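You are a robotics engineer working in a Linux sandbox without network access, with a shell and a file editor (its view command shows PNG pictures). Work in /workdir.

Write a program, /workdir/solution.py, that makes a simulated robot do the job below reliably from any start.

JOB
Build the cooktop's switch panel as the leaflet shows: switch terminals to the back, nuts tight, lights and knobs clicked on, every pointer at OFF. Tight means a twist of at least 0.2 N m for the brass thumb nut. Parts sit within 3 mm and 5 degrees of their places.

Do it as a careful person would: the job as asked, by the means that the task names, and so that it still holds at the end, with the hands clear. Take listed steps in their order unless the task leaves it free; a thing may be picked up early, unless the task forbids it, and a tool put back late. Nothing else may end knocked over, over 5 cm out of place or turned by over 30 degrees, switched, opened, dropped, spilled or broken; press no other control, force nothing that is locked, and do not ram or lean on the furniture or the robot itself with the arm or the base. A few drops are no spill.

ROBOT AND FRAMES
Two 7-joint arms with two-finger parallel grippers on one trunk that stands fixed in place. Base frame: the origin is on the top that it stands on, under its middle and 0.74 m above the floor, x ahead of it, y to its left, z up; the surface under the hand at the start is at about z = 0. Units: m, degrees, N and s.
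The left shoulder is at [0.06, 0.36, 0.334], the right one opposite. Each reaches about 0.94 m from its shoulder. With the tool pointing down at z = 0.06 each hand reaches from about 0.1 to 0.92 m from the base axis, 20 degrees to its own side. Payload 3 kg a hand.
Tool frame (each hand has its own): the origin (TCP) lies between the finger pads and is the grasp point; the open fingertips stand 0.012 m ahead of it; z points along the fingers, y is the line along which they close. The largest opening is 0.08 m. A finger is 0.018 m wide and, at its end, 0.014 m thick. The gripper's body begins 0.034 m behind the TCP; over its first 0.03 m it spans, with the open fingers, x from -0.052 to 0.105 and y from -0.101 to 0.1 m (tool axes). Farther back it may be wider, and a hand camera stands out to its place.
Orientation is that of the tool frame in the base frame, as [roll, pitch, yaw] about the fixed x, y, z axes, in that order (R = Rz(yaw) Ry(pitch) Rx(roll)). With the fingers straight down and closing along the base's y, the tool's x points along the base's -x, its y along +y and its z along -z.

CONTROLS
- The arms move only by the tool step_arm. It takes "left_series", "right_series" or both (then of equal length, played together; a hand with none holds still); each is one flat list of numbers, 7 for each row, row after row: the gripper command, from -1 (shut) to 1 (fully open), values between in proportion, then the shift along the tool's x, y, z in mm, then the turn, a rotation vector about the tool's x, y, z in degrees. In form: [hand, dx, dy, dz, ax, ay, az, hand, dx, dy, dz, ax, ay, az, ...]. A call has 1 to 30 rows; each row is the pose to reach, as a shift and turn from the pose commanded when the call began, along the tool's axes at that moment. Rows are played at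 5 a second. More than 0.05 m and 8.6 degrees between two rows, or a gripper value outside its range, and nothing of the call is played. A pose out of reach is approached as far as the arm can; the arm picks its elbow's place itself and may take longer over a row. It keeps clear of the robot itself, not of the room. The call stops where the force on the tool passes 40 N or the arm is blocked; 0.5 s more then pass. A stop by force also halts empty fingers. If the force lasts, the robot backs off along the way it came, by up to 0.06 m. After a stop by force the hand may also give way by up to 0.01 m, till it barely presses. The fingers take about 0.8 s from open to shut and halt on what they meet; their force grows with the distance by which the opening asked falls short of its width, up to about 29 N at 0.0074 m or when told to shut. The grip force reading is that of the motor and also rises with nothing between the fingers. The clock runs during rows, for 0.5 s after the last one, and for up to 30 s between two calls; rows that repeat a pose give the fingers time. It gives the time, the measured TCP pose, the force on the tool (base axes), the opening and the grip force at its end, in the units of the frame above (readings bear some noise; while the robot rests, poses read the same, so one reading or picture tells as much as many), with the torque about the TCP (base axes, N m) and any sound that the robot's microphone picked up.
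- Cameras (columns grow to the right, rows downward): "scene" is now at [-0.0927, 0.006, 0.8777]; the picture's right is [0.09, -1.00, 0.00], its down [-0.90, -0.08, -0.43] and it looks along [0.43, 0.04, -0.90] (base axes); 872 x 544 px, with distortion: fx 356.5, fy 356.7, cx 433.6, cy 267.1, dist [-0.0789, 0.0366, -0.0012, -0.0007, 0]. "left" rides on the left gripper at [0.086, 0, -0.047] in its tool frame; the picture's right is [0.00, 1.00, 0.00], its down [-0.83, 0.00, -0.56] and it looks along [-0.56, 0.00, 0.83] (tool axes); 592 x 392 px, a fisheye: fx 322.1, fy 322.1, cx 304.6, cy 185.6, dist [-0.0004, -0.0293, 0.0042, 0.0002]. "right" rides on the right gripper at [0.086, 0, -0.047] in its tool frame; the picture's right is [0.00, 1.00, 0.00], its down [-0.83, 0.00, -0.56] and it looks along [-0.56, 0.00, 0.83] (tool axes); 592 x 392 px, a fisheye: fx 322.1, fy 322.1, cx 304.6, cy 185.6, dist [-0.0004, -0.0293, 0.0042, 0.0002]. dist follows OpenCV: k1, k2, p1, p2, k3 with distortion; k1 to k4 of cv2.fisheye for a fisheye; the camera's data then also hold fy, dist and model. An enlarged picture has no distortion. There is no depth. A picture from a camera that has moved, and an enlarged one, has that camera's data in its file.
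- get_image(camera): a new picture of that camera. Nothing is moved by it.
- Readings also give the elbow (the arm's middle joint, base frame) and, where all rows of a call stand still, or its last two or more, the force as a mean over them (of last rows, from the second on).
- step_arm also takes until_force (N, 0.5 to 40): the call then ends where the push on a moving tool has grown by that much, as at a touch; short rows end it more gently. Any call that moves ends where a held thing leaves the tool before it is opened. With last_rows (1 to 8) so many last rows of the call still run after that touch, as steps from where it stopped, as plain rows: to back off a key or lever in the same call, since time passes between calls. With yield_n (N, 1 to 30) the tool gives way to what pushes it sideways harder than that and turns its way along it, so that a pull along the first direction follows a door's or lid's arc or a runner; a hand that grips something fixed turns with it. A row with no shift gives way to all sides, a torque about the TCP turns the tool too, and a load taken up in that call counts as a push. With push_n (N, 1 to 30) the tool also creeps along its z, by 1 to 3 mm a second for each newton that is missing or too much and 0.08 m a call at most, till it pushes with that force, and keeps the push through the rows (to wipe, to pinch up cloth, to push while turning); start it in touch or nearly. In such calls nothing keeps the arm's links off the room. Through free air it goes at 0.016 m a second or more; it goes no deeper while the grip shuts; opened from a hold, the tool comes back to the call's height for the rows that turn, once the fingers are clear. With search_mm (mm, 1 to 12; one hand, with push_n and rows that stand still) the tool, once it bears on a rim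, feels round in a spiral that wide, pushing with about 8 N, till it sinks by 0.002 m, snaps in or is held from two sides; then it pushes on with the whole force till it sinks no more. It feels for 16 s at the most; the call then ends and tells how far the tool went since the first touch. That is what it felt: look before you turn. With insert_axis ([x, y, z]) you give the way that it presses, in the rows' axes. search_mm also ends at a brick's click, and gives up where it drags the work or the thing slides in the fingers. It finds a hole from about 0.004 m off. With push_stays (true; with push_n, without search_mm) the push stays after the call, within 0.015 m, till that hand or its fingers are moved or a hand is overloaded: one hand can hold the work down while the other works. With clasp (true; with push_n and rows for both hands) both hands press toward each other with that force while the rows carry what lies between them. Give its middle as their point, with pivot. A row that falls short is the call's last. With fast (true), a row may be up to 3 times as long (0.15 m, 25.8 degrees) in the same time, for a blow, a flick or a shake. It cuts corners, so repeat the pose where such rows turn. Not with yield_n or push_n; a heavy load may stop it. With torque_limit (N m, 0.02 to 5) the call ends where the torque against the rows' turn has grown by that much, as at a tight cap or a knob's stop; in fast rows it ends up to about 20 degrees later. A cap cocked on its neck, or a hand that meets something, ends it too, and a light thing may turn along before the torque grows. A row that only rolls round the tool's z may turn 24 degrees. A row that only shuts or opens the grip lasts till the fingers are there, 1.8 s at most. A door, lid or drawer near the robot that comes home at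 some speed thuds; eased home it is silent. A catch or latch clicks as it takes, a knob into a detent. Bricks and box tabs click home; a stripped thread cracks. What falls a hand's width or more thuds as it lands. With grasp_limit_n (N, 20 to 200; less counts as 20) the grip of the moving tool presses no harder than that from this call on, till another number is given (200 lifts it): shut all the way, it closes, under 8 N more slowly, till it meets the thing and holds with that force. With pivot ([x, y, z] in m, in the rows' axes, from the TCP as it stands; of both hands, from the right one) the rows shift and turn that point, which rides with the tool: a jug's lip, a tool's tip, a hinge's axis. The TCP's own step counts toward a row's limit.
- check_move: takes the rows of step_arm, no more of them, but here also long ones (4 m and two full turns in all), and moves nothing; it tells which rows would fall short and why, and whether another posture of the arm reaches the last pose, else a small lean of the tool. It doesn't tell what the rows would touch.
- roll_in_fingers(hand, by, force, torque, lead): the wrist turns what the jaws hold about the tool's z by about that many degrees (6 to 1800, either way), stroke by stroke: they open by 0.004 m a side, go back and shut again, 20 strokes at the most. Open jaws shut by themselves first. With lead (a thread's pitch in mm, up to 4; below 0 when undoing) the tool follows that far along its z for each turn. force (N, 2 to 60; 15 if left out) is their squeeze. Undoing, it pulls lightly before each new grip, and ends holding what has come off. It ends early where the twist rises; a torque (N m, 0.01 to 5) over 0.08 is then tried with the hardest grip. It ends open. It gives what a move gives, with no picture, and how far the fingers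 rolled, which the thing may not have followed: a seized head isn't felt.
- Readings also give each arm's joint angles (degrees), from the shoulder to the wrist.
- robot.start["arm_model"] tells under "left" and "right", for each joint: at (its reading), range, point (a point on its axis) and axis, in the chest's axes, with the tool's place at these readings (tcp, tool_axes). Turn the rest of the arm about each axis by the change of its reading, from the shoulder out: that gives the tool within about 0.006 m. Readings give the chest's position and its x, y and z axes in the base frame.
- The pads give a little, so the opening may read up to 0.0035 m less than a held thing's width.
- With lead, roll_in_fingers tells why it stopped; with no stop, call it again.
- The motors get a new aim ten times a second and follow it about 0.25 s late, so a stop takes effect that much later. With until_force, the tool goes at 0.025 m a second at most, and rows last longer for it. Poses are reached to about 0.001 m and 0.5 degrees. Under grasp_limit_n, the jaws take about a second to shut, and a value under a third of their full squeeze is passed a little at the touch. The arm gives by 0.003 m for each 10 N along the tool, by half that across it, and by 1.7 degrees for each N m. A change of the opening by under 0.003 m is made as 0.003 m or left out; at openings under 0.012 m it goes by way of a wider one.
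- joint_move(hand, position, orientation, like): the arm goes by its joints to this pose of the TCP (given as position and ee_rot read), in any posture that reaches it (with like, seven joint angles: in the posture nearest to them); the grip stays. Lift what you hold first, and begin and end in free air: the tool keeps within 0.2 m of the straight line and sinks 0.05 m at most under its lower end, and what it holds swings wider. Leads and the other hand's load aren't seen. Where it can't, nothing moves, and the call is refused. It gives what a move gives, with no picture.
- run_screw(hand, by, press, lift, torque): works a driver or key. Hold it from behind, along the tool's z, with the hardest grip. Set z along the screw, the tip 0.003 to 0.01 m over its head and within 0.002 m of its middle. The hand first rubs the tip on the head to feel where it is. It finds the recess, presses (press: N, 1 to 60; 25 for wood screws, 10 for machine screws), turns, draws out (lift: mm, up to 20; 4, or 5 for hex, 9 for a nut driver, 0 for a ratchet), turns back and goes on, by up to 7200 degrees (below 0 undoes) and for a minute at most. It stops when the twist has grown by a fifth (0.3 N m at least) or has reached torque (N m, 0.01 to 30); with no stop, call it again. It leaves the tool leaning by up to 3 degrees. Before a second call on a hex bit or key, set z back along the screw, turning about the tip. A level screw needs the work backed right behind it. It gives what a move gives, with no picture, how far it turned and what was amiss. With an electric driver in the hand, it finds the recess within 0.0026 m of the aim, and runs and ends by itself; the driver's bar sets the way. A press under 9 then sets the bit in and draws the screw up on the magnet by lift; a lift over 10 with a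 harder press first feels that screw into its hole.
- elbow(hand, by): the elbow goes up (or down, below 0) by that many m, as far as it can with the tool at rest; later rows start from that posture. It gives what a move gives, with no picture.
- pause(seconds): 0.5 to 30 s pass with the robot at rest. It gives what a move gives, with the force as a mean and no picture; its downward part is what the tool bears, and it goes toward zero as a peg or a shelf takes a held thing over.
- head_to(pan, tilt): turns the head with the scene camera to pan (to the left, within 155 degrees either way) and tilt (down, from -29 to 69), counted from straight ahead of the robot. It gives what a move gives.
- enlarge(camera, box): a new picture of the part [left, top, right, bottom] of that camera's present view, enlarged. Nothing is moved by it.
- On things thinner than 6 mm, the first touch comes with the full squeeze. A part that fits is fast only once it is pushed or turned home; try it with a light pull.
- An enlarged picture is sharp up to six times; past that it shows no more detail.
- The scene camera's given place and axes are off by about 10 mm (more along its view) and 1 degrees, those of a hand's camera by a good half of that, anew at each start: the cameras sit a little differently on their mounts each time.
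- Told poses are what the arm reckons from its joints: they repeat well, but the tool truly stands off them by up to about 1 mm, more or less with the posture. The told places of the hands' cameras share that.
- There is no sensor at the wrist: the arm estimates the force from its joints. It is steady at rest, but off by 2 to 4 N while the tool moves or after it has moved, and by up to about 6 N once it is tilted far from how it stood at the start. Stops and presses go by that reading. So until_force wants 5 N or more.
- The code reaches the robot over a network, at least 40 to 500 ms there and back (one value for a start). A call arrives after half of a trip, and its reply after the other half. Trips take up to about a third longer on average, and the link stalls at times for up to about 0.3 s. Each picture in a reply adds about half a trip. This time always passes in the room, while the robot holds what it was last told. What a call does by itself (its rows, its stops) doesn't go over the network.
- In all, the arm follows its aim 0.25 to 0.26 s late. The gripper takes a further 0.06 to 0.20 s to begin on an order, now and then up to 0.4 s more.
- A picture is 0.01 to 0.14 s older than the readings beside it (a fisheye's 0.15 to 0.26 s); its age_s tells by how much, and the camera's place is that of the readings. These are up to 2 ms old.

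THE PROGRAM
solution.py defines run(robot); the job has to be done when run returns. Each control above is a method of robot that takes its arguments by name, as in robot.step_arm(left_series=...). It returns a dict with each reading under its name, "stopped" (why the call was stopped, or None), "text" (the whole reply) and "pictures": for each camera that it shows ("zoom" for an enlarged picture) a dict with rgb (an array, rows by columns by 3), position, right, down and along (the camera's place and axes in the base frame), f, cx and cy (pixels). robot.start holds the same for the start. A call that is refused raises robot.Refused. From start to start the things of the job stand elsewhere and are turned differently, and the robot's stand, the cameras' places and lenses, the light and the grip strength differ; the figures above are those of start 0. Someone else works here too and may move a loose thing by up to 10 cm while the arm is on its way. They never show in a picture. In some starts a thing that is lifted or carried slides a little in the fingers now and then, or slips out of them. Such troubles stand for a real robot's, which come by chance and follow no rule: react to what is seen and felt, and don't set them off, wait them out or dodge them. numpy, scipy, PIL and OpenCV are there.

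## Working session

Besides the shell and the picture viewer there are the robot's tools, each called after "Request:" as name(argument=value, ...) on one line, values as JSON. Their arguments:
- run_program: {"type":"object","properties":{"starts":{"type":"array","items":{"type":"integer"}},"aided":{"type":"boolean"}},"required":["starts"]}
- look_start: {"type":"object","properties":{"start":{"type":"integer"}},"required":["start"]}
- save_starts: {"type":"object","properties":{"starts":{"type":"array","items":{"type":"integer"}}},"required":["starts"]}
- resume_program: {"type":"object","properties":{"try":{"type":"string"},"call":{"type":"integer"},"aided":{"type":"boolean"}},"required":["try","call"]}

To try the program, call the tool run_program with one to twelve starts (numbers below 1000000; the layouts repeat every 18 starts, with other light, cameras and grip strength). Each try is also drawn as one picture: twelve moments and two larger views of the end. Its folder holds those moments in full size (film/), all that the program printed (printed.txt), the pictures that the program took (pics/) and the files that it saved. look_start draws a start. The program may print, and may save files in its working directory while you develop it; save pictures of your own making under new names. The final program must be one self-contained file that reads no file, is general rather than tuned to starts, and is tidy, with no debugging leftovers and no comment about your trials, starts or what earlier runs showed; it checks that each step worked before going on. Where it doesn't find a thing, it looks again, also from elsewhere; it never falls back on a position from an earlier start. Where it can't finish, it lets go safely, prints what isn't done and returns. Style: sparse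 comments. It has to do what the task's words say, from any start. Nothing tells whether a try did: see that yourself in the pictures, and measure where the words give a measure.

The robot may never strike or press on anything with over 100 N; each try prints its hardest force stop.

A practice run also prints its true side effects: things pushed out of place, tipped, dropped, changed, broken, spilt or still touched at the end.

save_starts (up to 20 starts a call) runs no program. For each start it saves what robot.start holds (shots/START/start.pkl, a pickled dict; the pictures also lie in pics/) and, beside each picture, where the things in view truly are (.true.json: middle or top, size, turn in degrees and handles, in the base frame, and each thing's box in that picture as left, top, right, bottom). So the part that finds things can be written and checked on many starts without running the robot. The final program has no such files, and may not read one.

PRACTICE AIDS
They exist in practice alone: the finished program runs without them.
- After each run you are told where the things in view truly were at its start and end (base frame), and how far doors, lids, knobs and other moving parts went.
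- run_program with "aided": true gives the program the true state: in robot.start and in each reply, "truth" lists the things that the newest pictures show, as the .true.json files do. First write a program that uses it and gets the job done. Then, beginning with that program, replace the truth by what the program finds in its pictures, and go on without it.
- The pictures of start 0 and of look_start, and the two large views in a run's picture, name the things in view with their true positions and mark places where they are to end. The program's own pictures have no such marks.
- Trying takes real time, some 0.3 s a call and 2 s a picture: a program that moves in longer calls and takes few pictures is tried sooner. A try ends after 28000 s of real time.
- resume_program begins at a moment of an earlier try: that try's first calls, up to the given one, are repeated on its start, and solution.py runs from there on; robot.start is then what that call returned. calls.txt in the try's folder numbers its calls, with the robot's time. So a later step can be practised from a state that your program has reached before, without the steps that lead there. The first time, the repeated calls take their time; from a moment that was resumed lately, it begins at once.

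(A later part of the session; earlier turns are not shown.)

```bash
cd /workdir; sed -n 1,290p dev/job.py
```

```text
from sight import *


# ---------------------------------------------------------------- assembly

class Step:
    """A part's seat in the panel's frame.

    Heights over the seat: rise, where the part is still clear; stop, where the hand lets go, within slack.
    """

    def __init__(self, name, seat, rise, stop, slack):
        self.name, self.kind, self.seat = name, KINDS[name], shift(*seat)
        self.rise, self.stop, self.slack = rise, stop, slack

    def __str__(self):
        return f"the {self.name} at {self.seat[1, 3]:+.0f} mm"


STEPS = ([Step(f"{colour} switch", (0, y, 15.1), 14, 0, 2) for colour, y in zip(["brown", "white"] * 2, SEATS)]
         + [Step("plate", (0, 0, 41.7), 29, 0, 1.5)]
         + [Step("nut", (0, y, 44.7), 17, 6, 2.5) for y in POSTS]
         + [Step(f"{colour} light", (17, y, 44.7), 18, 8.5, 2) for colour, y in LAMPS.items()]
         + [Step("ring", (0, y, 44.7), 26, 0, 1.3) for y in SEATS]
         + [Step("knob", (0, y, 54), 17, 1.3, 3) for y in SEATS])
RUN_DOWN = 2200  # the turn that takes a nut from the start of its thread to the plate
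TORQUE = 0.28


class Load:
    """A part in a hand: held is its pose in the tool's frame; staging, if any, where it is to be put down."""

    def __init__(self, arm, part, grasp):
        self.arm, self.part, self.grasp, self.held = arm, part, grasp, inv(grasp.pose)
        self.gap = self.seen = self.support = self.staging = None
        self.failures = 0

    def __enter__(self):
        self.before = self.arm.body
        self.arm.bear(carry(self.held, self.part.kind.cloud[::5]))

    def __exit__(self, *_):
        self.arm.body = self.before

    def gone(self):
        return self.arm.gap < 2 or abs(self.arm.gap - self.gap) > (3 if self.staging is None else 6)

    def attitude(self):
        """The cost and the pose at the origin in which the hand best leaves the part on the bench."""
        kind = self.part.kind
        if not self.part.stray and kind is not LIGHT:
            return 0, np.eye(4)
        options = []
        for lean in range(-40, 60, 5):
            tool = DOWN @ turn("y", lean)
            pose = tool @ self.held
            height = -carry(pose, kind.cloud)[:, 2].min()
            fall = max(1 - height - hand_height(tool, self.grasp.width + 7), 0)
            options.append((4 * kind.unrest(pose) + 12 * fall + abs(lean), shift(*-pose[:2, 3], height + fall) @ pose))
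        return min(options, key=lambda option: option[0])


class Job(Sight):
    def __init__(self, robot):
        super().__init__(robot)
        self.load = self.placed = None
        self.lost, self.doubts = {}, []

    def seat(self, arm, step):
        return self.panels.get(arm.side, self.panel.pose) @ step.seat

    # Choosing

    def way_to_seat(self, load, step, cloud):
        ways = []
        with load:
            for yaw in FINE_YAW if load.part.kind is LYING_LIGHT else ANY_YAW if step.kind.symmetric else [0]:
                goal = self.seat(load.arm, step) @ shift(z=step.stop) @ turn("z", yaw)
                tool = goal @ inv(load.held @ load.part.kind.body)
                ways.append(self.way_to(load.arm, tool, load.grasp.width + 7, cloud, step.rise - step.stop))
        return cheapest(ways)

    def pickups(self, part, grasps, bound):
        """Loads and the ways to them, as long as their cost can be under a bound."""
        clouds = {True: self.cloud(part), False: self.cloud()}
        grasps = itertools.compress(grasps, self.off_the_stand([part.pose @ grasp.pose for grasp in grasps]))
        grasps = [(grasp.cost + (0 if grasp.fits else Load(None, part, grasp).attitude()[0]), grasp)
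                  for grasp in grasps]
        for cost, grasp in sorted(grasps, key=lambda entry: entry[0]):
            for arm in self.arms if cost < bound() else ():
                way = self.way_to(arm, part.pose @ grasp.pose, grasp.opening, clouds[grasp.fits])
                if way:
                    way.cost += cost
                    yield Load(arm, part, grasp), way

    def direct(self, parts, step):
        """The easiest way to take one of the parts straight to its seat: cost, load and way to it."""
        best, seats = (np.inf, None, None), {}
        for part in parts:
            for load, way in self.pickups(part, [grasp for grasp in part.grasps() if grasp.fits], lambda: best[0]):
                if way.cost < best[0]:
                    key = (load.arm, part.kind, None if part.kind.symmetric else load.grasp)
                    if key not in seats:
                        seats[key] = self.way_to_seat(load, step, self.cloud(part))
                    if seats[key] and way.cost + seats[key].cost < best[0]:
                        best = (way.cost + seats[key].cost, load, way)
        return best

    def free_spots(self, part):
        """Spots of the open bench, the handiest first."""
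        spots = carry(self.panel.pose, area((-200, 200), (-500, 400), 0, 40))
        room = cKDTree(self.cloud(part)[:, :2]).query(spots[:, :2])[0] - norm(part.kind.half)
        reach = np.array([norm(spots[:, :2] - arm.shoulder[:2], axis=1) for arm in self.arms])
        cost = (0.3 * norm(spots[:, :2] - part.spot, axis=1) + 0.2 * norm(spots[:, :2] - self.panel.spot, axis=1)
                + abs(reach - 470).min(0) + 2 * np.maximum(100 - room, 0))
        usable = (room > 30) & (reach.min(0) > 220) & (norm(spots, axis=1) > 200)
        return spots[usable][np.argsort(cost[usable])][:30]

    def way_to_bench(self, load, pose):
        tool, opening = pose @ inv(load.held), load.grasp.width + 7
        with load:
            return self.way_to(load.arm, shift(z=max(0.8 - hand_height(tool, opening), 0)) @ tool, opening,
                               self.cloud(load.part))

    def stagings(self, load):
        """Poses in which the load can be put down, and the ways there."""
        attitude = load.attitude()[1]
        for spot in self.free_spots(load.part):
            poses = [shift(*spot) @ turn("z", yaw) @ attitude for yaw in range(0, 360, 45)]
            ways = [(pose, way) for pose in poses for way in [self.way_to_bench(load, pose)] if way]
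            yield from sorted(ways, key=lambda entry: entry[1].cost)[:4]

    def indirect(self, parts, step):
        """A load that is to be put down on the open bench to be grasped anew, and the way to it."""
        pickups, bound = [], np.inf
        for part in parts:
            for load, way in self.pickups(part, part.grasps(), lambda: bound):
                pickups.append((load, way))
                bound = min(bound, way.cost + 25)
        for load, way in sorted(pickups, key=lambda pickup: pickup[1].cost)[:8]:
            costs = []
            for pose, down in itertools.islice(self.stagings(load), 12):
                again = load.part.stray or load.part.kind is LIGHT
                onward = 0 if again else self.direct([Part(load.part.kind, pose)], step)[0]
                costs.append((onward + down.cost + 4 * len(costs), pose))
            cost, load.staging = min(costs, key=lambda entry: entry[0], default=(np.inf, None))
            if cost < np.inf:
                return load, way
        return None, None

    def draws(self, part):
        """Clear courses round and away from the nearest foot of the robot after which a part can be grasped."""
        start, things = part.pose, cKDTree(self.cloud(part)[:, :2])
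        outward, courses = self.off_foot(part.spot), []
        foot, reach = np.r_[part.spot, 0] - outward, norm(outward)
        for angle, out in itertools.product((0, -20, 20, -35, 35, -50, 50), np.add((0, 20), max(148 - reach, 15))):
            course = [shift(*foot) @ turn("z", share * angle) @ shift(*(share ** 2 * out / reach * outward - foot))
                      for share in np.linspace(0, 1, 7)]
            if things.query([(move @ start)[:2, 3] for move in course[1:]])[0].min() > part.kind.half[0] + 5:
                part.pose = course[-1] @ start
                courses += [course] * any(self.pickups(part, part.grasps(), lambda: 50))
                part.pose = start
        return courses

    def way_to_draw(self, part):
        """A touch on a part's top, the way to it, and the course along which it draws the part out."""
        best, courses, cloud = (np.inf, None, None, None), self.draws(part), self.cloud(part)
        places = touches(part.kind.height, 10 * (part.kind is RING)) if courses else []
        for load, way in self.pickups(part, places, lambda: best[0]):
            for i, course in enumerate(courses if way.cost < best[0] else []):
                line = [move @ way.poses[-1] for move in course[::2]] + [course[-1] @ way.poses[1]]
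                whole = (self.hand_clear(line, load.grasp.opening, cloud)
                         and self.way_along(way.arm, way.poses + line[1:], load.grasp.cost + 5 * i))
                if whole and whole.cost < best[0]:
                    whole.poses = way.poses
                    best = (whole.cost, load, whole, course)
        return best[1:]

    # Handling

    def look_again(self, load, way):
        """Looks at a part from above it; gives the way's poses as they follow from that."""
        arm, part, grasp = load.arm, load.part, load.grasp
        name, expected, radius = part.name, part.pose, 130 if part.kind is PLATE else 80
        self.grip(arm, 80)
        if part not in self.note(self.look(arm, expected[:3, 3], (radius, radius, 15)), part.spot, radius + 40):
            self.barred.append(way)
            self.lose(part, expected)
            raise Trouble(f"the {name} is not where it was")
        tool = part.pose @ grasp.pose
        if part.name != name or max(apart(way.poses[-1], tool)) > 12:
            raise Trouble(f"the {name} lies otherwise than thought")
        poses = [shift(*(pose - way.poses[-1])[:3, 3]) @ tool for pose in way.poses]
        if not (self.hand_clear(poses, grasp.opening, self.cloud(part)) and self.reachable(arm, poses[1:])):
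            if max(apart(way.poses[-1], tool)) < 2:
                self.barred.append(way)
            raise Trouble(f"the way to the {name} is not clear")
        return poses

    def pick(self, load, way):
        arm, part, grasp = load.arm, load.part, load.grasp
        self.prepare(arm, part)
        self.enter(way)
        poses = way.poses if part.stray else self.look_again(load, way)
        self.grip(arm, grasp.opening)
        arm.retreat = poses[1::-1]
        if self.glide(arm, poses[1]):
            self.glide(arm, poses[2], speed=25, until_force=10)
        if apart(arm.pose, poses[2])[0] < 3:
            self.grip(arm, 0)
        if not (2 < arm.gap < grasp.opening - 2 if load.staging is not None else abs(arm.gap + 1 - grasp.width) < 2.5):
            self.grip(arm, grasp.opening)
            self.barred.append(way)
            if part.stray:
                self.lose(part, part.pose)
            raise Trouble(f"the fingers did not get hold of the {part.name}")
        load.held[[0, 2], 3] = (inv(arm.pose) @ part.pose)[[0, 2], 3]
        self.load, load.gap = load, arm.gap
        self.parts.remove(part)
        if part.kind is PLATE and not part.stray and part.pose[2, 3] > 8:
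            self.parts.append(Part(REST, shift(z=-16) @ part.pose, fixed=True))
        load.__enter__()
        if load.staging is None:
            view = self.see_load()
            pose, load.support = fit([view], part.kind, part.pose, (3, 1, 2, 1, 2, 1), arm.pose @ shift(z=8.4))
            load.seen = inv(arm.pose) @ pose
            self.report(locals())
        self.glide(arm, shift(z=12) @ arm.aim, speed=40)

    def draw_out(self, part):
        """Draws a part that no grasp gets at to where one does, with a finger on its top; False if it cannot."""
        load, way, course = self.way_to_draw(part)
        if not load:
            return False
        arm = load.arm
        self.prepare(arm, part)
        self.enter(way)
        poses = self.look_again(load, way)
        self.barred.append(way)
        self.grip(arm, load.grasp.opening)
        arm.retreat = poses[1::-1]
        if not self.glide(arm, poses[1], shift(z=7) @ poses[2], speed=60):
            raise Trouble(f"the finger did not get onto the {part.name}")
        self.glide(arm, *[move @ poses[2] for move in course], speed=60)
        move = min(course, key=lambda move: apart(arm.pose, move @ poses[2])[0])
        part.pose, arm.retreat = move @ part.pose, [move @ pose for pose in arm.retreat]
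        self.withdraw(arm)
        return True

    def get_at(self, parts, step):
        """Makes a start on moving one of the parts to the open bench; False if there is no way."""
        load, way = self.indirect(parts, step)
        if load:
            self.pick(load, way)
            return True
        return any(self.draw_out(part) for part in parts if part.kind in (RING, NUT, KNOB) and not part.stray)

    def lose(self, part, pose):
        self.parts = [other for other in self.parts if other is not part]
        self.lost[part.name] = pose @ part.kind.body

    def feel(self):
        load = self.load
        if load.gone():
            raise Trouble(f"the {load.part.name} slipped out of the fingers")

    def see_load(self):
        arm, kind = self.load.arm, self.load.part.kind
        radius = min(norm(kind.half) + 12, 110)
        return self.look(arm, carry(arm.pose @ self.load.held, kind.centre), (radius, radius, min(radius, 30)))

    def check_load(self):
        """Measures how the part has slid down in the fingers since the last look."""
        self.feel()
        load, tool, view = self.load, self.load.arm.pose, self.see_load()
        pinch = shift(*carry(tool, (0, 0, 8.4))) @ turn("z", heading(tool[:3, 1]) - 90)
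        freedoms = [(0.6, 0.6, 0.6, 0, 0, 0), (1, 0.6, 10, 0, 0, 0), (3, 0.6, 10, 0, 20, 0)]
        fits = [fit([view], load.part.kind, tool @ load.seen, freedom, pinch) for freedom in freedoms]
        handicaps = (0, 0.06, 0.1 if load.part.kind is PLATE else 0.35)
        pose, support = fits[np.argmax(np.subtract([support for _, support in fits], handicaps))]
        slide = twist(untwist(inv(tool) @ pose @ inv(load.seen)) * [1, 0, 1, 1, 1, 1])
        self.report(locals())
        if support < 0.5 * load.support:
            load.part.stray = True
            raise Trouble(f"the {load.part.name} sits askew in the fingers")
        length, angle = apart(load.held, slide @ load.held)
        if max(length, angle) > 1:
            load.held, load.seen = slide @ load.held, slide @ load.seen
        if angle > 5:
            raise Trouble(f"the {load.part.name} has turned in the fingers")
```

```bash
cd /workdir; sed -n 290,561p dev/job.py
```

```text
            raise Trouble(f"the {load.part.name} has turned in the fingers")

    def report(self, a): pass

    def bring(self, way):
        """Carries the load to the way: low and level if the arm can, so that it cannot fall far."""
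        arm, other = way.arm, self.other(way.arm)
        self.feel()
        if other.parking != way.beside[0]:
            self.withdraw(arm)
            self.make_room(way)
        known = [part.name for part in [*self.parts, self.load.part]]
        unknown = [KINDS[name].height for name, count in NEEDED.items() if known.count(name) < count]
        floor = max([0 if HOLDER.name in known else HOLDER.height, *unknown])
        line = self.low_line(way, min(norm(self.load.part.kind.half), 35), floor)
        if line:
            arm.retreat = []
            if not self.glide(arm, *line, speed=120):
                self.barred.append(way)
                raise Trouble(f"the {arm.side} arm was stopped on its way")
        else:
            self.withdraw(arm)
            self.enter(way)
        arm.retreat = way.poses[1::-1]

    def release(self):
        arm = self.load.arm
        self.grip(arm, max(self.load.grasp.width, self.load.gap + 1) + 8)
        arm.bear([])
        self.load = None
        self.withdraw(arm)

    def set_down(self):
        load, part = self.load, self.load.part
        pose = load.staging
        way = pose is not None and self.way_to_bench(load, pose)
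        if not way:
            pose, way = next(self.stagings(load), (None, None))
        if not way:
            raise Trouble(f"there is no room to put the {part.name} down")
        self.bring(way)
        self.glide(load.arm, way.poses[1], shift(z=12) @ way.poses[2], speed=60)
        self.glide(load.arm, shift(z=-3) @ way.poses[2], speed=15, until_force=5)
        self.feel()
        if part.stray or part.kind is LIGHT:
            self.lose(part, pose)
        else:
            part.pose = shift(*pose[:3, 3]) if part.kind.symmetric else pose
            self.parts.append(part)
        self.release()

    def lower(self, step, goal):
        """Feeds the part in, feeling for the seat if it stops short."""
        load, arm = self.load, self.load.arm

        def short():
            return not self.snapped and (arm.pose @ load.held)[2, 3] - goal[2, 3] > step.slack

        tool = goal @ inv(load.held)
        if not self.glide(arm, shift(z=step.rise - step.stop) @ tool, speed=60):
            raise Trouble(f"the hand did not get over the seat of {step}")
        self.glide(arm, shift(z=0 if step.kind is LIGHT else -1.5) @ tool, speed=12, until_force=6)
        for _ in range(2):
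            if short():
                self.feel_round(arm)
        self.feel()
        if short():
            raise Trouble(f"{step} did not go in")

    def twist_home(self, arm):
        """Turns a nut with the hardest grip till the pads slip; True if it took the torque."""
        for _ in range(3):
            self.glide(arm, arm.aim @ turn("z", -45))
            end = arm.aim @ turn("z", 45)
            self.grip(arm, 0)
            tight = not self.glide(arm, end, speed=25, torque_limit=TORQUE) and "torque" in self.stopped
            self.glide(arm, end, speed=60, torque_limit=2 * TORQUE)
            self.grip(arm, 38)
            if tight:
                return True
        return False

    def roll(self, arm, angle, **options):
        """Rolls the nut in the fingers; gives how far."""
        reply = self.call("roll_in_fingers", hand=arm.side, by=angle, **options)
        arm.aim, arm.opening = arm.pose, arm.gap
        return abs(reply.get("fingers rolled") or 0)

    def tighten(self, step):
        """Runs the nut down and makes it tight; one that jams early or never bites is undone again."""
        load, arm = self.load, self.load.arm
        rolled, felt = 0, False
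        for _ in range(9):
            height = max(step.stop - rolled / 360, 0) + load.grasp.pose[2, 3]
            self.grip(arm, 38)
            self.glide(arm, pose_of(carry(self.seat(arm, step), (0, 0, height)), arm.aim[:3, :3]), speed=15)
            if (felt or rolled >= RUN_DOWN) and self.twist_home(arm):
                if rolled > 0.7 * RUN_DOWN:
                    return
                break
            rolled += self.roll(arm, min(max(RUN_DOWN - rolled, 360), 1800), lead=1, torque=0.15)
            felt = bool(self.stopped)
        rolled = min(rolled, RUN_DOWN) + 360
        for _ in range(4):
            rolled -= self.roll(arm, -min(max(rolled, 30), 1800), lead=-1, force=40)
            if rolled < 30 or arm.gap < load.gap + 2:
                break
        self.grip(arm, 0)
        load.part.stray = True
        raise Trouble(f"{step} did not get tight")

    def place(self, step):
        load, arm = self.load, self.load.arm
        way = self.way_to_seat(load, step, self.cloud())
        load.failures += 1 if way else 2
        if not way:
            raise Trouble(f"the {arm.side} arm does not get to the seat of {step}")
        self.bring(way)
        goal, self.snapped = way.poses[-1] @ load.held, False
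        self.check_load()
        self.lower(step, goal)
        if step.kind is NUT:
            self.tighten(step)
        self.placed = Part(step.kind, self.panel.pose @ step.seat, load.part.colour, fixed=True)
        self.parts.append(self.placed)
        self.release()

    def click(self, step):
        """Presses the placed part home with shut fingers."""
        cloud, touch = self.cloud(self.placed), shift(z=step.kind.height + 12) @ DOWN
        way = cheapest(self.way_to(arm, self.seat(arm, step) @ turn("z", yaw) @ touch, 0, cloud, 16)
                       for arm in self.arms if arm.side in self.panels for yaw in ANY_YAW)
        if not way:
            raise Trouble(f"no hand gets to {step}")
        self.enter(way)
        self.barred.append(way)
        self.grip(way.arm, 0)
        way.arm.retreat = way.poses[1::-1]
        self.glide(way.arm, way.poses[1], shift(z=5) @ way.poses[2], speed=60)
        for force in (18, 28, 34):
            if not self.snapped:
                self.glide(way.arm, shift(z=-18) @ way.poses[2], speed=6, until_force=force)
        self.withdraw(way.arm)

    def confirm(self, step):
        """Checks by eye that the placed part sits in its seat."""
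        part, kind = self.placed, step.kind
        arm = min(self.arms, key=lambda arm: norm(arm.pose[:2, 3] - part.spot))
        seat = self.seat(arm, step)

        def seated(pose):
            off = inv(seat) @ pose
            return norm(off[:3, 3]) < 2.8 and (tilt(off) < 8 if kind.symmetric else apart(seat, pose)[1] < 4.5)

        self.grip(arm, 80)
        radius = min(norm(kind.half) + 12, 130)
        with contextlib.suppress(Trouble):
            view = self.look(arm, carry(seat, kind.centre), (radius, radius, 20))
            view.screens += [solid for other in self.parts if other.fixed and other not in (part, self.panel)
                             for solid in other.solids if solid.vertices()[:, 2].max() > seat[2, 3] + 5]
            pose, support = fit([view], kind, seat, leeway(kind, 2.5, 5))
            self.report(locals())
            if support > 0.4 and seated(pose):
                return
        self.parts.remove(part)
        found = self.examine(step.name, carry(seat, kind.centre), seat)
        if seated(found.pose) if found else kind is NUT or self.snapped:
            self.parts = [other for other in self.parts if other is not found] + [part]
            return
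        self.placed, self.lost[step.name] = None, seat
        raise Trouble(f"{step} does not sit right")

    def recover(self):
        """Gets the hands clear after a mishap."""
        load = self.load
        if load and load.gone():
            self.lose(load.part, load.arm.pose @ load.held)
            self.release()
        for arm in self.arms:
            self.withdraw(arm)

    @contextlib.contextmanager
    def retrying(self):
        try:
            yield
        except Trouble as trouble:
            print(f"Trying again: {trouble}.")
            with contextlib.suppress(Trouble):
                self.recover()

    def take(self, step):
        def loose():
            return [part for part in self.parts if part.name == step.name and not part.fixed]

        if not loose() or (step.name in self.lost and self.count(step.name) < NEEDED[step.name]):
            self.search(step.name, self.lost.pop(step.name, None))
        self.lost.pop(step.name, None)
        if not loose():
            raise LookupError(f"no {step.name} was found")
        strays = [part for part in loose() if part.stray]
        _, load, way = self.direct([] if strays else loose(), step)
        if load:
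            self.pick(load, way)
        elif not self.get_at(strays or loose(), step):
            self.barred = []
            for part in strays or loose():
                self.lose(part, part.pose)
            raise Trouble(f"no way was found to take the {step.name}")

    def do(self, step):
        self.barred, self.placed, presses = [], None, 0
        for _ in range(40):
            load = self.load
            with self.retrying():
                if self.placed and step.kind in (LIGHT, KNOB) and not self.snapped and presses < 3:
                    presses += 1
                    self.click(step)
                elif self.placed:
                    self.confirm(step)
                    if step.kind in (LIGHT, KNOB) and not self.snapped:
                        self.doubts.append(f"{step} was not heard to click")
                    return
                elif not load:
                    presses = 0
                    self.take(step)
                elif load.staging is not None or load.part.stray or load.failures > 1:
                    self.set_down()
                else:
                    self.place(step)
        raise LookupError(f"{step} could not be fitted")

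    def fetch_early(self, part):
        """Moves a part to the open bench if it would be hard to get at once the panel is built up."""
        index = max(i for i, step in enumerate(STEPS) if step.name == part.name)
        self.parts += [Part(step.kind, self.panel.pose @ step.seat, fixed=True) for step in STEPS[:index]]
        easy = self.direct([part], STEPS[index])[1]
        del self.parts[len(self.parts) - index:]
        for _ in range(0 if easy else 8):
            with self.retrying():
                if self.load:
                    return self.set_down()
                if part not in self.parts or not self.get_at([part], STEPS[index]):
                    return

    def begin(self):
        unseen = self.orient()
        self.sweep(unseen[unseen[:, 0] > 90], 8)
        for part in [part for part in self.parts if part.name in NEEDED and part.kind not in (SWITCH, PLATE)]:
            if norm(self.panel.cloud[:, :2] - part.spot, axis=1).min() < 110:
                self.fetch_early(part)

    def finish(self):
        """Puts down what is still held, and takes the hands clear."""
        for action in (self.recover, self.set_down, self.release, self.stow):
            with contextlib.suppress(Trouble):
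                if self.load or action in (self.recover, self.stow):
                    action()


def run(robot):
    job, left = Job(robot), list(STEPS)
    try:
        job.begin()
        while left:
            job.do(left[0])
            left.pop(0)
    except (Trouble, LookupError) as trouble:
        print(f"Giving up: {trouble}.")
    job.finish()
    for doubt in job.doubts:
        print(f"Not sure: {doubt}.")
    print("Not done: " + ", ".join(map(str, left)) + "." if left else "The switch panel is built.")
```

```bash
cd /workdir; cat dev/sight.py
```

```text
from view import *


# ----------------------------------------------------------------- looking

NEEDED = {"brown switch": 2, "white switch": 2, "plate": 1, "nut": 2, "red light": 1, "orange light": 1,
          "ring": 4, "knob": 4}
LOOSE = [(SWITCH, 0), (PLATE, 16), (NUT, 0), (RING, 0), (KNOB, 0), (LYING_LIGHT, 0), (HOLDER, 0)]
HOLES = [shift(0, y, 20) for y in (-22, 22)]
KINDS = {name: kind for name in NEEDED for kind in (SWITCH, PLATE, NUT, LIGHT, RING, KNOB) if kind.name in name}
TELLTALES = {NUT: "brass", RING: "black", LIGHT: "lamp"}
SURE, LIKELY = 0.8, 0.55  # scores of a part that is located in several views
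SKINS = {SWITCH: "solid", PLATE: "grey", KNOB: "grey", **TELLTALES}


def leeway(kind, length, angle):
    """A twist within the plane that a part rests on."""
    round_ = kind.symmetric and kind is not LYING_LIGHT
    return length, length, 0, 0, 0, 0 if round_ else min(angle, 100 * length / np.ptp(kind.cloud[:, 1]))


def overlap(a, b):
    return any((abs(carry(inv(p.pose), q.pose[:3, 3])[:2] - p.kind.middle) < p.kind.half + 5).all()
               for p, q in ((a, b), (b, a))) and {a.kind, b.kind} not in ({HOLDER, LIGHT}, {PLATE, REST})


def recognise(view, kind, pose):
    """The part that a likely pose shows, fitted to its edges."""
    pose, support = fit([view], kind, pose, leeway(kind, 3, 10))
    place = np.array([[*pose[:2, 3], heading(pose[:3, 0]) + yaw] for yaw in (0, 90, 180, 270)])
    scores = view.likeness(kind, place, pose[2, 3])
    if kind is SWITCH:
        fits = [fit([view], kind, pose @ turn("z", yaw), leeway(kind, 1.5, 3)) for yaw in (0, 90, 180, 270)]
        best = np.argmax(scores * [share for _, share in fits])
        (pose, support), scores = fits[best], scores[best:]
    if not leeway(kind, 1, 1)[5]:
        pose = shift(*pose[:3, 3])
    part = Part(kind, pose, score=np.sqrt(scores[0]) * support)
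    if kind is SWITCH:
        housing = np.vstack([kind.looks[1][2]] + [around((-22, 22), (-20, 20), 4) + [0, 0, z] for z in (8, 14, 20)])
        housing = housing[~np.any([s.hides(carry(inv(pose), view.pose[:3, 3]), housing) for s in kind.solids], 0)]
        tint = view.tint(carry(pose, housing)) - view.tint(carry(pose, around((-40, 40), (-40, 40), 4)))
        part.colour = "white" if tint @ (-2, 2, 1) > 0.1 else "brown"
    elif kind in (LIGHT, LYING_LIGHT):
        part.colour = "red" if view.share("red", carry(pose, kind.looks[0][2])) > 0.5 else "orange"
    return part


class Sight(Planner):
    """Keeps track of where the parts are."""

    def __init__(self, robot):
        super().__init__(robot)
        self.lenses, self.mounts, self.panels = {}, {}, {}
        self.errors = {camera: np.zeros(6) for camera in ("scene", "left", "right")}
        self.leaflet = None
        self.wanted, self.examined = NEEDED, []

    def picture(self, camera):
        self.lenses[camera] = view = View(self.call("get_image", camera=camera)["pictures"][camera])
        view.pose = view.told @ twist(self.errors[camera])
        return view

    def look(self, arm, point, radii, screens=()):
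        """An enlarged picture of a box around a point, from an arm's camera or else the head's."""
        camera = arm.side if arm else "scene"
        lens = self.lenses.get(camera) or self.picture(camera)
        if arm:
            lens.told = arm.pose @ self.mounts.setdefault(camera, inv(arm.pose) @ lens.told)
            screens = [*screens] + [box(*zip(low, high)).moved(arm.pose)
                                    for low, high, _ in zip(*hand_boxes(arm.gap))][:6]
        corners = point + np.multiply(radii, list(itertools.product((-1, 0, 1), repeat=3)))
        pixels = np.clip(lens.project(corners, lens.told @ twist(self.errors[camera])), 0, lens.size)
        if np.ptp(pixels, axis=0).min() < 20:
            raise Trouble("what is to be looked at is out of view")
        frame = np.r_[pixels.min(0), pixels.max(0)].astype(int).tolist()
        view = View(self.call("enlarge", camera=camera, box=frame)["pictures"]["zoom"], screens)
        view.pose, view.postures = view.told @ twist(self.errors[camera]), [arm.joints for arm in self.arms]
        return view

    def blocked(self, eye, points, postures):
        """Which points the robot's own body hides from an eye."""
        balls = np.vstack([POLE[:8, 1:5]] + [np.c_[arm.balls(joints), arm.body[:, 4]][arm.body[:, 0] < 7]
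                                           for arm, joints in zip(self.arms, postures)])
        ways, to_balls = points - eye, balls[:, :3] - eye
        along = np.clip(ways @ to_balls.T / (ways ** 2).sum(1)[:, None], 0, 1)
        return (norm(along[..., None] * ways[:, None] - to_balls, axis=2) < balls[:, 3] + 8).any(1)

    def vantage(self, arms, point, distance, yaws, best_lean=10):
        """The easiest way to point a hand at a point from a distance."""
        for leans in ((best_lean,), (-best_lean, 30), (45,)):
            ways = []
            for arm, yaw, lean in itertools.product(arms, yaws, leans):
                tool = shift(*point) @ turn("z", yaw) @ DOWN @ turn("y", lean) @ shift(z=-distance)
                way = arm.lowest(tool) > TRAVEL_FLOOR and self.way_along(arm, [tool])
                if way:
                    postures = [way.joints if a is arm else way.beside for a in self.arms]
                    if not self.blocked(carry(tool, (86, 0, -47)), np.array([point]), postures)[0]:
                        way.cost += 0.15 * abs(way.joints - arm.joints).max()
                        ways.append(way)
            if ways:
                return cheapest(ways)
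        return None

    def correct(self, camera, sightings, pose, doubt):
        """Fits a camera's place on its mount, and the pose of what it saw, to traced edges."""
        def misfit(v):
            moved = pose @ shift(*v[6:8]) @ turn("z", v[8])
            return np.concatenate([v / doubt] + [view.misfit(traced, moved, view.told @ twist(v[:6]))
                                                 * 8 / np.sqrt(len(traced[0])) for view, traced in sightings])

        v = least_squares(misfit, np.r_[self.errors[camera], 0, 0, 0]).x
        self.errors[camera] = v[:6]
        return pose @ shift(*v[6:8]) @ turn("z", v[8])

    def calibrate(self, arm, part):
        """Finds how the hand's camera sits by looking at a part from several sides; gives the part's pose."""
        pose, sightings = part.pose, []
        radii = np.r_[part.kind.half + 25, 20]
        for yaw in sorted(range(0, 360, 45), key=lambda yaw: (yaw + 45) % 360):
            count = len(sightings)
            aside = (0, 1, -1)[count % 3] * 0.3 * part.kind.half[1]
            way = self.vantage([arm], carry(pose, (0, aside, 15)), (110, 190)[count % 2] if count else 270, [yaw])
            try:
                if not way:
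                    continue
                self.enter(way)
                view = self.look(arm, pose[:3, 3], np.minimum(radii, 110) if count else radii + 45)
            except Trouble:
                continue
            seen = pose
            if not count:
                hits = view.find(part.kind, *((c - 210, c + 210) for c in pose[:2, 3]), pose[2, 3])
                seen = next((hit for score, hit in hits if score > 0.1 and apart(hit, pose)[0] < 90), pose)
            seen, _ = fit([view], part.kind, seen, np.add(leeway(part.kind, 9, 6), (0, 0, 9, 0, 0, 0)))
            seen, support = fit([view], part.kind, seen, (1.5, 1.5, 1.5, 1, 1, 1))
            if support > 0.45:
                sightings.append((view, view.trace(part.kind, seen)))
                if not count:
                    pose = shift(*seen[:2, 3], pose[2, 3]) @ turn("z", heading(seen[:3, 0]))
                pose = self.correct(arm.side, sightings, pose, [6, 6, 6, 0.6, 0.6, 0.6, 99, 99, 99])
        return pose if len(sightings) > 2 else None

    def prepare(self, arm, part=None):
        """Calibrates an arm's camera before its first use: on the panel if it gets there, else on a part."""
        if arm.side in self.panels:
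            return
        seen = self.calibrate(arm, self.panel)
        if seen is None and (part is None or self.calibrate(arm, part) is None):
            raise Trouble(f"the {arm.side} camera could not be calibrated")
        self.panels[arm.side] = self.panel.pose if seen is None else seen

    def stow(self):
        for arm in sorted(self.arms, key=lambda arm: arm.parking is not None):
            self.travel(arm, STOWED)

    def find_panel(self):
        self.stow()
        for pan, tilt in ((-10, 62), (-35, 60), (20, 64), (-10, 50)):
            self.call("head_to", pan=pan, tilt=tilt)
            hits = self.picture("scene").find(PANEL, (0, 700), (-1000, 1000))
            if hits and hits[0][0] > 0.06:
                view = self.look(None, hits[0][1][:3, 3], (130, 230, 20))
                pose, support = fit([view], PANEL, hits[0][1], leeway(PANEL, 5, 2))
                if support > 0.4:
                    self.panel = Part(PANEL, pose, fixed=True)
                    self.parts.append(self.panel)
                    return view.trace(PANEL, pose), view
        raise Trouble("the panel was not found")

    def find_leaflet(self, view):
        view.pose = view.told @ twist(self.errors["scene"])
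        guess = np.r_[carry(self.panel.pose, (260, 0, 0))[:2], heading(self.panel.pose[:3, 0])]
        (x, y, yaw), _ = best_of(lambda places: view.likeness(LEAFLET, places, 0), guess, (130, 190, 20), 6000, 5)
        self.leaflet = fit([view], LEAFLET, shift(x, y) @ turn("z", yaw), leeway(LEAFLET, 8, 2))[0]
        self.furnish(self.panel.pose, self.leaflet)

    def orient(self):
        """Finds the panel, and by it how the head's camera sits."""
        traced, view = self.find_panel()
        self.find_leaflet(self.lenses["scene"])
        tiles = self.tiles()
        arms = sorted(self.arms, key=lambda arm: abs(norm(self.panel.spot - arm.shoulder[:2]) - 480))
        self.prepare(arms[0])
        self.panel.pose = self.panels[arms[0].side]
        if norm(self.panel.spot - arms[1].shoulder[:2]) < 780:
            with contextlib.suppress(Trouble):
                self.prepare(arms[1])
        self.correct("scene", [(view, traced)], self.panel.pose, [10, 10, 12, 1, 1, 0.6, 0.2, 0.2, 0.05])
        self.find_leaflet(self.lenses["scene"])
        return self.survey(tiles)

    def tiles(self):
        centres = carry(self.panel.pose, [(x, y, 0) for y in (0, 330, -400) for x in (190, -130)])
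        return [(self.look(None, centre, (225, 230, 10)), centre) for centre in centres]

    def survey(self, tiles):
        """Notes what the head's pictures show; gives the spots of the bench that they leave unseen."""
        for view, centre in tiles:
            view.pose = view.told @ twist(self.errors["scene"])
            self.note(view, centre, 260)
        spots = self.spots()
        hidden = [self.blocked(view.pose[:3, 3], spots + step, view.postures) for step in circle(25, 0, count=4)]
        return spots[np.any(hidden, 0)]

    def spots(self):
        spots = carry(self.panel.pose, area(WORK_X, WORK_Y, 0, 30))
        return spots[np.min([norm(spots[:, :2] - arm.shoulder[:2], axis=1) for arm in self.arms], 0) > 105]

    def on_bench(self, point):
        x, y, _ = carry(inv(self.panel.pose), point)
        depth, side, _ = carry(inv(self.leaflet), point)
        return (WORK_X[0] - 30 < x < WORK_X[1] + 50 and WORK_Y[0] < y < WORK_Y[1] + 80
                and (depth < 0 or abs(side) > 210))

    def note(self, view, centre, radius):
        """Updates the list of parts from a picture; gives those that it shows."""
        xs, ys = ((c - radius, c + radius) for c in centre[:2])
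        hits = [(kind, Part(kind, pose)) for kind, z in LOOSE + [(PLATE, 0)] * bool(view.screens)
                for score, pose in view.find(kind, xs, ys, z) if score > 0.2]
        seen = [recognise(view, kind, hit.pose) for kind, hit in hits
                if self.on_bench(hit.pose[:3, 3])
                and not any((p.fixed or p.stray) and overlap(p, hit) for p in self.parts)]
        for holder in [p for p in seen + self.parts if p.kind is HOLDER and p.score > 0.35]:
            for hole in (holder.pose @ hole for hole in HOLES):
                if view.share("lamp", carry(hole, LIGHT.looks[0][2])) > 0.4:
                    seen.append(recognise(view, LIGHT, hole))
        shown = []
        for part in sorted(seen, key=lambda part: -part.score):
            if part.score < 0.35 or any(overlap(part, other) for other in shown):
                continue
            rivals = [other for other in self.parts if overlap(part, other)]
            same = next((other for other in rivals if other.kind is part.kind), None)
            if same and (view.screens or part.score > same.score):
                same.pose, same.colour, same.score = part.pose, part.colour, part.score
            elif not same and all(part.score > other.score for other in rivals):
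                self.parts = [other for other in self.parts if other not in rivals] + [part]
                same = part
            shown += [same] if same else []
        self.parts = [part for part in self.parts if part.fixed or part in shown
                      or norm(part.spot - centre[:2]) > radius or not self.gone(view, part)]
        return shown

    def gone(self, view, part):
        """Whether a hand's picture shows bare bench in place of a part."""
        points = carry(part.pose, part.kind.looks[0][2])
        return (view.screens and part.kind is not HOLDER and not part.stray and not view.hidden(points).any()
                and view.shows(view.project(points), 20).all() and view.share("wood", points) > 0.8)

    def count(self, name):
        return sum(part.name == name for part in self.parts)

    def missing(self):
        return any(self.count(name) < count for name, count in self.wanted.items())

    def evidence(self, view, name):
        """For each pixel: up to 1 where something unknown shows, -1 on bare bench, 0 where that cannot be told."""
        kind, wood = KINDS[name], view.colours["wood"]
        known = view.silhouette(self.scenery + [solid for part in self.parts for solid in part.solids])
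        alike = view.silhouette(view.screens + [s for part in self.parts if part.kind is kind for s in part.solids])
        telltale = ramp(view.colours[TELLTALES[kind]], 0.4, 0.9) if kind in TELLTALES else 0
        odd = np.maximum(telltale, 0.4 if kind in TELLTALES else 1)
        return np.where(alike, 0, np.where(known, telltale - 0.5 * wood, odd * (1 - wood) - wood)).astype(np.float32)

    def suspects(self, views, name, centre, radius, heights):
        """Points where pictures show something unknown of a part's size, the likeliest first."""
        ticks = [np.arange(c - radius, c + radius, 2.0) for c in centre[:2]]
        grid = np.stack(np.meshgrid(*ticks, heights), -1).transpose(2, 0, 1, 3)
        maps, size = [self.evidence(view, name) for view in views], min(norm(KINDS[name].half), 26)
        blobs = []
        for level in grid:
            plan = np.mean([np.nan_to_num(view.sample(m, level)) for view, m in zip(views, maps)], 0).clip(0)
            blobs.append(cv2.GaussianBlur(plan, (0, 0), size / 4) - cv2.GaussianBlur(plan, (0, 0), size * 0.7))
        level, blobs = np.argmax(blobs, 0), np.max(blobs, 0)
        rows, columns = np.nonzero((blobs > 0.1) & (blobs == cv2.dilate(blobs, np.ones((15, 15)))))
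        points = grid[level[rows, columns], rows, columns][np.argsort(-blobs[rows, columns])]
        hidden = self.blocked(views[0].pose[:3, 3], points, views[0].postures)
        return [point for point in points[~hidden] if self.on_bench(point)]

    def locate(self, views, name, point, guess):
        """The best pose for a part that lies anyhow near a point, and how well it matches."""
        kind, things = KINDS[name], cKDTree(self.cloud())
        maps = [self.evidence(view, name) for view in views]
        cloud = np.vstack([solid.filling() for solid in kind.solids if solid.top > solid.low]) - kind.centre
        cloud = cloud[::len(cloud) // 150 + 1]
        swing = np.minimum(1000 / np.ptp(cloud, axis=0)[[1, 0, 1]], 16)

        def inside(trials):
            points = cloud @ Rotation.from_rotvec(-trials[:, 3:], degrees=True).as_matrix() + trials[:, None, :3]
            seen = np.mean([np.nan_to_num(view.sample(m, points)).mean(1) for view, m in zip(views, maps)], 0)
            return seen + 0.05 * np.minimum(points[..., 2].min(1), 0)

        def refined(middle):
            pose = middle @ shift(*-kind.centre)
            for scale in (1, 0.4):
                pose, support = fit(views, kind, pose, scale * np.r_[4, 4, 4, swing], pose @ shift(*kind.centre))
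            middle = pose @ shift(*kind.centre)
            return support + 0.3 * inside(untwist(middle)[None])[0], middle

        def judged(middle):
            part = Part(kind, middle @ shift(*-kind.centre))
            lowest, skin = part.cloud[:, 2].min(), carry(part.pose, kind.solids[0].filling())
            if lowest < -3 or min(lowest, things.query(part.cloud)[0].min() - 4) > 3:
                return part.pose, 0
            score = np.mean([fit([view], kind, part.pose, (0.7, 0.7, 0.7, 0, 0, 0))[1] * view.explained(m, part.solids)
                             * ramp(view.share(SKINS[kind], skin), 0, 0.25) for view, m in zip(views, maps)])
            return part.pose, score + 0.3 * inside(untwist(middle)[None])[0]

        seeds = [best_of(inside, np.r_[suspect, v], (8, 8, 8, 50, 50, 50), 150, 14, 0.8)
                 for suspect in self.suspects(views, name, point, 80, np.arange(5, 76, 6.0))[:2]
                 for v in Rotation.random(24, 0).as_rotvec(degrees=True)]
        starts = [twist(seed) for seed, _ in sorted(seeds, key=lambda seed: -seed[1])[:14]]
        if guess is not None:
            middle = guess @ shift(*kind.centre)
            starts += [middle] + [shift(*self.random.normal(0, 10, 2), -self.random.uniform(0, middle[2, 3])) @ middle
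                                  @ twist(np.r_[0, 0, 0, self.random.normal(0, swing)]) for _ in range(8)]
        for view in views:
            view.screens += [solid for part in self.parts for solid in part.solids if solid.top > solid.low
                             and norm(solid.vertices() - point, axis=1).min() < 70 + 130 * (part.kind is PLATE)]
        best, found = (None, 0), []
        for _ in range(5):
            found = sorted(found + [refined(start) for start in starts], key=lambda hit: -hit[0])
            found = [hit for i, hit in enumerate(found)
                     if all(max(apart(hit[1], other[1]) / np.array([2, 8])) > 1 for other in found[:i])][:4]
            best = max([best] + [judged(middle) for _, middle in found], key=lambda hit: hit[1])
            if best[1] > SURE or not found:
                break
            flips = [np.eye(4)] * 2 + [turn(axis, angle) for axis, angle in (("z", 90), ("z", 180), ("x", 180))]
            starts = [middle @ twist(self.random.normal(0, np.r_[4, 4, 4, 0.8 * swing])) @ flip
                      for _, middle in found[:3] for flip in flips]
        return best

    def examine(self, name, point, guess=None):
        """Looks at a point from three sides, and gives the part of that name if it lies there."""
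        kind, views = KINDS[name], []
        radius = 190 if kind is PLATE else 70
        for yaw in (0, 120, 240):
            way = self.vantage(self.arms, point, 75 + radius, yaw + np.array([-30, 0, 30]), -12)
            with contextlib.suppress(Trouble):
                if way:
                    self.enter(way)
                    self.grip(way.arm, 80)
                    views.append(self.look(way.arm, point, (radius, radius, 30)))
        pose, score = self.locate(views, name, point, guess) if len(views) > 1 else (None, 0)
        if score < LIKELY:
            return None
        if kind is RING and tilt(pose) > 90:
            pose = pose @ shift(z=8.3) @ turn("x", 180)
        if kind.unrest(pose) < 12 and carry(pose, kind.cloud)[:, 2].min() < (21 if kind is PLATE else 3):
            for view in views:
                for part in self.note(view, pose[:2, 3], 100 if kind is PLATE else 40):
                    if part.kind.name == kind.name and norm(part.spot - pose[:2, 3]) < 12:
                        part.colour = name.removesuffix(kind.name).strip()
                        return part
        if kind.symmetric:
            pose = pose @ turn("z", heading(pose[2]))
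        if kind is LIGHT and kind.unrest(pose) < 30:
            kind, pose = LYING_LIGHT, pose @ inv(LYING)
        self.parts.append(Part(kind, pose, name.removesuffix(kind.name).strip(), stray=True))
        return self.parts[-1]

    def follow(self, view, name, centre, radius):
        """Examines what is unknown in a picture, as long as a part is missing."""
        for point in self.suspects([view], name, centre, radius, [10.0])[:3]:
            if self.missing() and all(norm(point - other) > 30 for other in self.examined):
                self.examined.append(point)
                self.examine(name, point)

    def sweep(self, spots, views, lost=None):
        """Looks at spots of the bench with the hands' cameras till nothing is missing; lost may lie anyhow."""
        for _ in range(views):
            if not self.missing() or not len(spots):
                break
            near = norm(spots[:, None] - spots, axis=2) < 130
            point = spots[near.sum(1).argmax()]
            done = norm(spots - point, axis=1) < 45
            way = self.vantage(self.arms, point, 240, self.random.uniform(0, 45) + np.arange(0, 360, 45))
            try:
                if way:
                    self.enter(way)
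                    self.grip(way.arm, 80)
                    view = self.look(way.arm, point, (150, 150, 10))
                    around_ = [spots + step for step in circle(25, 10, count=4)]
                    done |= (norm(spots - point, axis=1) < 190) & np.all(
                        [view.shows(view.project(s)) & ~view.hidden(s)
                         & ~self.blocked(view.pose[:3, 3], s, view.postures) for s in around_], 0)
                    if lost:
                        self.follow(view, lost, point, 220)
                    if self.missing():
                        self.note(view, point, 220)
            except Trouble as trouble:
                print(f"A look failed: {trouble}.")
            spots = spots[~done]

    def search(self, name, last_seen):
        """Looks for one more part: around its last pose, then from the head, then all over from the hands."""
        self.wanted, self.examined, spots = {name: self.count(name) + 1}, [], self.spots()
        if last_seen is not None:
            point = carry(last_seen, KINDS[name].centre) * [1, 1, 0.4]
            self.examine(name, point, last_seen)
            self.sweep(spots[norm(spots - point, axis=1) < 160], 3, name)
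        if self.missing():
            self.stow()
            tiles = self.tiles()
            unseen = self.survey(tiles)
            self.sweep(unseen, 6)
            for view, centre in tiles:
                self.follow(view, name, centre, 240)
            self.sweep(unseen, 8, name)
            self.sweep(spots, 25, name)
```

```bash
cd /workdir; cat dev/wrap.py dev/dev.sh dev/ev.sh; ls runs | tail -30
```

```text
import sys,pickle,time,os,glob,traceback;sys.path.insert(0,'/workdir/dev')
import job,parts
from job import *
from tru import from_truth
np.set_printoptions(precision=2,suppress=True,linewidth=220)
ALL={n:k for n,k in vars(parts).items() if isinstance(k,Kind)}
def save(j,path):
    class P(pickle.Pickler):
        def persistent_id(s,o):
            if o is getattr(j,'robot',P): return 'robot'
            if isinstance(o,Kind): return next(n for n,k in ALL.items() if k is o)
            if isinstance(o,View): o.__dict__.pop('colours',None)
    P(open(path,'wb')).dump(vars(j) if isinstance(j,Job) else j)
def load(path,robot=0):
    class U(pickle.Unpickler):
        def persistent_load(s,i): return robot if i=='robot' else ALL[i]
    return U(open(path,'rb')).load()
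class Dev(Job):
    n=0;clock=0;truth=None;k=0;troubles=0
    def log(s,*a): print('[%d %.0fs]'%(s.n,s.clock),*a,file=open('log.txt','a'))
    def call(s,control,**a):
        t=time.time();s.n+=1
        try: r=super().call(control,**a)
        except Trouble as e:
            s.n-=isinstance(e,Refusal);s.log('REFUSED' if isinstance(e,Refusal) else 'DROP',e,a.get('position') and np.array(a['position'])*1000,a.get('like') and np.round(a['like']),[x.pose[:3,3] for x in s.arms]);raise
        s.clock=r.get('clock',s.clock);s.truth=r.get('truth',s.truth)
        arm=next((x for x in s.arms if a.get('hand')==x.side or x.side+'_series' in a),None)
        o={k:v for k,v in a.items() if 'series' not in k and k not in('position','orientation','like','hand')}
        if arm and control!='check_move':
            s.log(control,arm.side[0],o or '',arm.pose[:3,3].round(1),'gap %.1f'%arm.gap,'F',np.array(r[arm.side+'_ft_force']),'Tz',r[arm.side+'_torque'][2],(r['stopped'] or '')[:110].replace('the force on the tool changed by as much as was asked','TOUCH').split('; the comm')[0],
                  *[l for l in r['text'].split('\n') if 'heard' in l or 'slid' in l],'J%s'%arm.joints.round() if control=='joint_move' else '')
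        elif control=='check_move':
            if 'fall short' in r['text']: s.log(control,r['text'][:300])
        else: s.log(control,o)
        if control=='roll_in_fingers': s.log('   rolled',r.get('fingers rolled'))
        if 'search_mm' in a: s.log('   TEXT',[l for l in r['text'].split('\n') if not l.startswith(('left_','right_','chest','head','clock'))])
        return r
    def true(s,kind,pose):
        if not s.truth: return ''
        T=[t for t in s.truth if kind.name in t['name']]
        if not T: return ''
        mid=carry(pose,(*kind.middle,(kind.cloud[:,2].min()+kind.height)/2))
        t=min(T,key=lambda t:norm(np.array(t['centre'])*1000-mid))
        return 'true-est %s yaw %.1f'%((np.array(t['centre'])*1000-mid).round(1),(t['yaw']+90-heading(pose[:3,0])+180)%360-180)
    def say(s,*a): s.log('##',*a)
    def dump(s,tag,d):
        s.k+=1
        d={k:v for k,v in d.items() if k!='self'};v=d.get('view')
        if v is not None:
            import copy;v=d['view']=copy.copy(v);v.__dict__.pop('colours',None);v.smooth=None
        d["truth"]=s.truth;save(d,'%s_%04d.pkl'%(tag,s.n))
    def report(s,d):
        if 'load' in d:
            a=s.load.arm.pose@shift(z=8.4);k=s.load.part.kind;ref=s.load.arm.pose@(s.load.seen if 'fits' in d else s.load.held)
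            s.say('LOAD' if 'fits' in d else 'GRASPED',s.load.part.name,*['%.2f %s'%(su,untwist(inv(a)@p@inv(ref)@a)[[0,1,2,4]].round(1)) for p,su in d.get('fits',[(d['pose'],s.load.support)])],s.true(k,s.load.arm.pose@s.load.held))
            s.dump('load',{k:d[k] for k in('load','view','pose')})
        else:
            s.say('SEATED',d['part'].name,'%.2f'%d['support'],untwist(inv(d['seat'])@d['pose']),s.true(d['part'].kind,d['seat']));s.dump('seat',{k:d[k] for k in('part','view','pose','seat')})
    def pick(s,load,way):
        s.say('PICK',load.part.name,'stray'*load.part.stray,load.arm.side,load.part.spot,'cost %.0f'%way.cost,'' if load.staging is None else ('staging',load.staging[:2,3],'tilt %.0f'%tilt(load.staging)))
        return super().pick(load,way)
    def draw_out(s,part):
        s.say('DRAW',part.name,part.spot);r=super().draw_out(part);s.say('DRAWN',r,part.spot);return r
    def note(s,view,centre,radius):
        r=super().note(view,centre,radius)
        s.say('NOTE',*['| %s %s %.0f sc%.2f %s'%(p.name,p.pose[:3,3].round(),heading(p.pose[:3,0]),p.score,s.true(p.kind,p.pose) if view.screens and norm(p.spot-centre[:2])<25 else '') for p in r]);return r
    def prepare(s,arm,part=None):
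        new=arm.side not in s.panels;super().prepare(arm,part)
        if new: s.say('CAL',arm.side,s.errors[arm.side],untwist(s.panels[arm.side]))
    def recover(s):
        s.troubles+=1
        if s.troubles>6: raise LookupError('too many troubles')
        s.say('RECOVER',sys.exc_info()[1]);return super().recover()
    def search(s,name,last):
        s.say('SEARCH',name,last is not None and last[:3,3]);s.checkpoint(s.index,'lost%d'%s.n);r=super().search(name,last);return r
    def sweep(s,spots,views,lost=None): return super().sweep(spots,min(views,8),lost)
    def locate(s,views,name,point,guess):
        import copy
        V=[copy.copy(v) for v in views]
        for v in V: v.smooth=None;v.screens=list(v.screens)
        save(dict(views=V,name=name,point=point,guess=guess,parts=s.parts,scenery=s.scenery,panel=s.panel,leaflet=s.leaflet,arms=s.arms,truth=s.truth),'exam_%04d.pkl'%s.n)
        t=time.time();pose,sc=super().locate(views,name,point,guess)
        s.say('LOCATE',name,point.round(),len(views),'%.2f'%sc,pose is not None and (pose[:3,3].round(),'tilt %.0f'%tilt(pose)),'%.0fs'%(time.time()-t),s.truths(name));return pose,sc
    def truths(s,name): return [(t['centre'],t['tilt']) for t in s.truth or [] if KINDS[name].name in t['name'] and t['tilt']>5]
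    def low_line(s,way,*a):
        r=super().low_line(way,*a);s.say('LINE',r and np.array([p[:3,3] for p in r[::len(r)//5+1]+r[-1:]]).round().astype(int).tolist());return r
    inject=None
    def bring(s,way):
        if s.inject is None or s.load.staging is not None or s.load.part.stray: return super().bring(way)
        f,s.inject=s.inject,None;arm=way.arm;s.make_room(way)
        line=s.low_line(way,20,0)
        if not line: s.withdraw(arm);s.enter(way);line=[arm.aim]*3;f=1
        k=max(int(len(line)*f)-2,1);arm.retreat=[]
        if k>1: s.glide(arm,*line[:k-1])
        a=s.series(arm,(line[k-1:]+line[-1:]*3)[:4]);r=np.reshape(a[arm.side+'_series'],(-1,7));r[:,0]=(arm.gap+7)/40-1;arm.opening=arm.gap+7
        s.call('step_arm',**{arm.side+'_series':r.ravel().tolist()});arm.aim=arm.pose;s.say('INJECTED',s.load.part.name,arm.pose[:3,3].round())
        raise Trouble('injected')
    def checkpoint(s,i,tag=None):
        s.call('pause',seconds=0.5);s.index=i;save(s,'state_%s.pkl'%(tag or '%02d'%i));s.say('CHECKPOINT',i,'call',s.n,time.strftime('%H:%M:%S'))
def main(robot,state=None,last=17,drops=(),seed=0,fetch=False):
    j=Dev(robot)
    if state:
        vars(j).update(load(state,robot))
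        for a in j.arms: a.read(robot.start)
    else: j.begin();j.checkpoint(0)
    if fetch:
        for p in [p for p in j.parts if p.name in NEEDED and p.kind is not PLATE]:
            j.troubles=0
            if norm(j.off_foot(p.spot))<175:
                for _ in range(3):
                    Q=[q for q in j.parts if q.name==p.name and norm(q.spot-p.spot)<80 and norm(j.off_foot(q.spot))<175]
                    if Q: j.fetch_early(Q[0])
    R=np.random.default_rng(seed+int(abs(j.panel.spot[1])))
    for i in range(j.index,last):
        try:
            j.troubles=0;j.inject=R.uniform(.15,1) if i in drops else None
            j.do(STEPS[i]);j.checkpoint(i+1)
        except Exception as e:
            j.say(traceback.format_exc());print('FAILED',i,repr(e));j.lost={}
            if j.load or not drops: break
            j.troubles=0;j.recover()
    if last==17: j.troubles=0;j.finish()
    print('done at',j.clock,j.doubts)
#!/bin/bash
# dev.sh [args of wrap.main]
printf "import sys; sys.path.insert(0,'/workdir/dev')\nimport wrap\ndef run(robot): wrap.main(robot$1)\n" > /workdir/solution.py
#!/bin/bash
# ev.sh RUN [pattern] [width]: the events of a run
for f in /workdir/runs/$1*/log.txt; do echo "== $f"; grep -E "${2:-RECOVER|LOCATE|INJECT|SEARCH|Error|stray}" $f | sed -E 's/  */ /g; s/\[ /[/g; s/\.([] ,])/\1/g; s/array//g; s/## //; s/np.float64//g' | cut -c1-${3:-150}; done
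032_start1
032_start2
032_start4
032_start6
033_start6
034_start0
035_start0
035_start1
036_start0
037_start0
037_start1
038_start12
038_start8
039_start0
039_start8
040_start8
041_start3
041_start8
042_start14
042_start8
043_start23
043_start32
044_start13
044_start23
045_start13
046_start13
047_start13
047_start5
048_start4
048_start5
```

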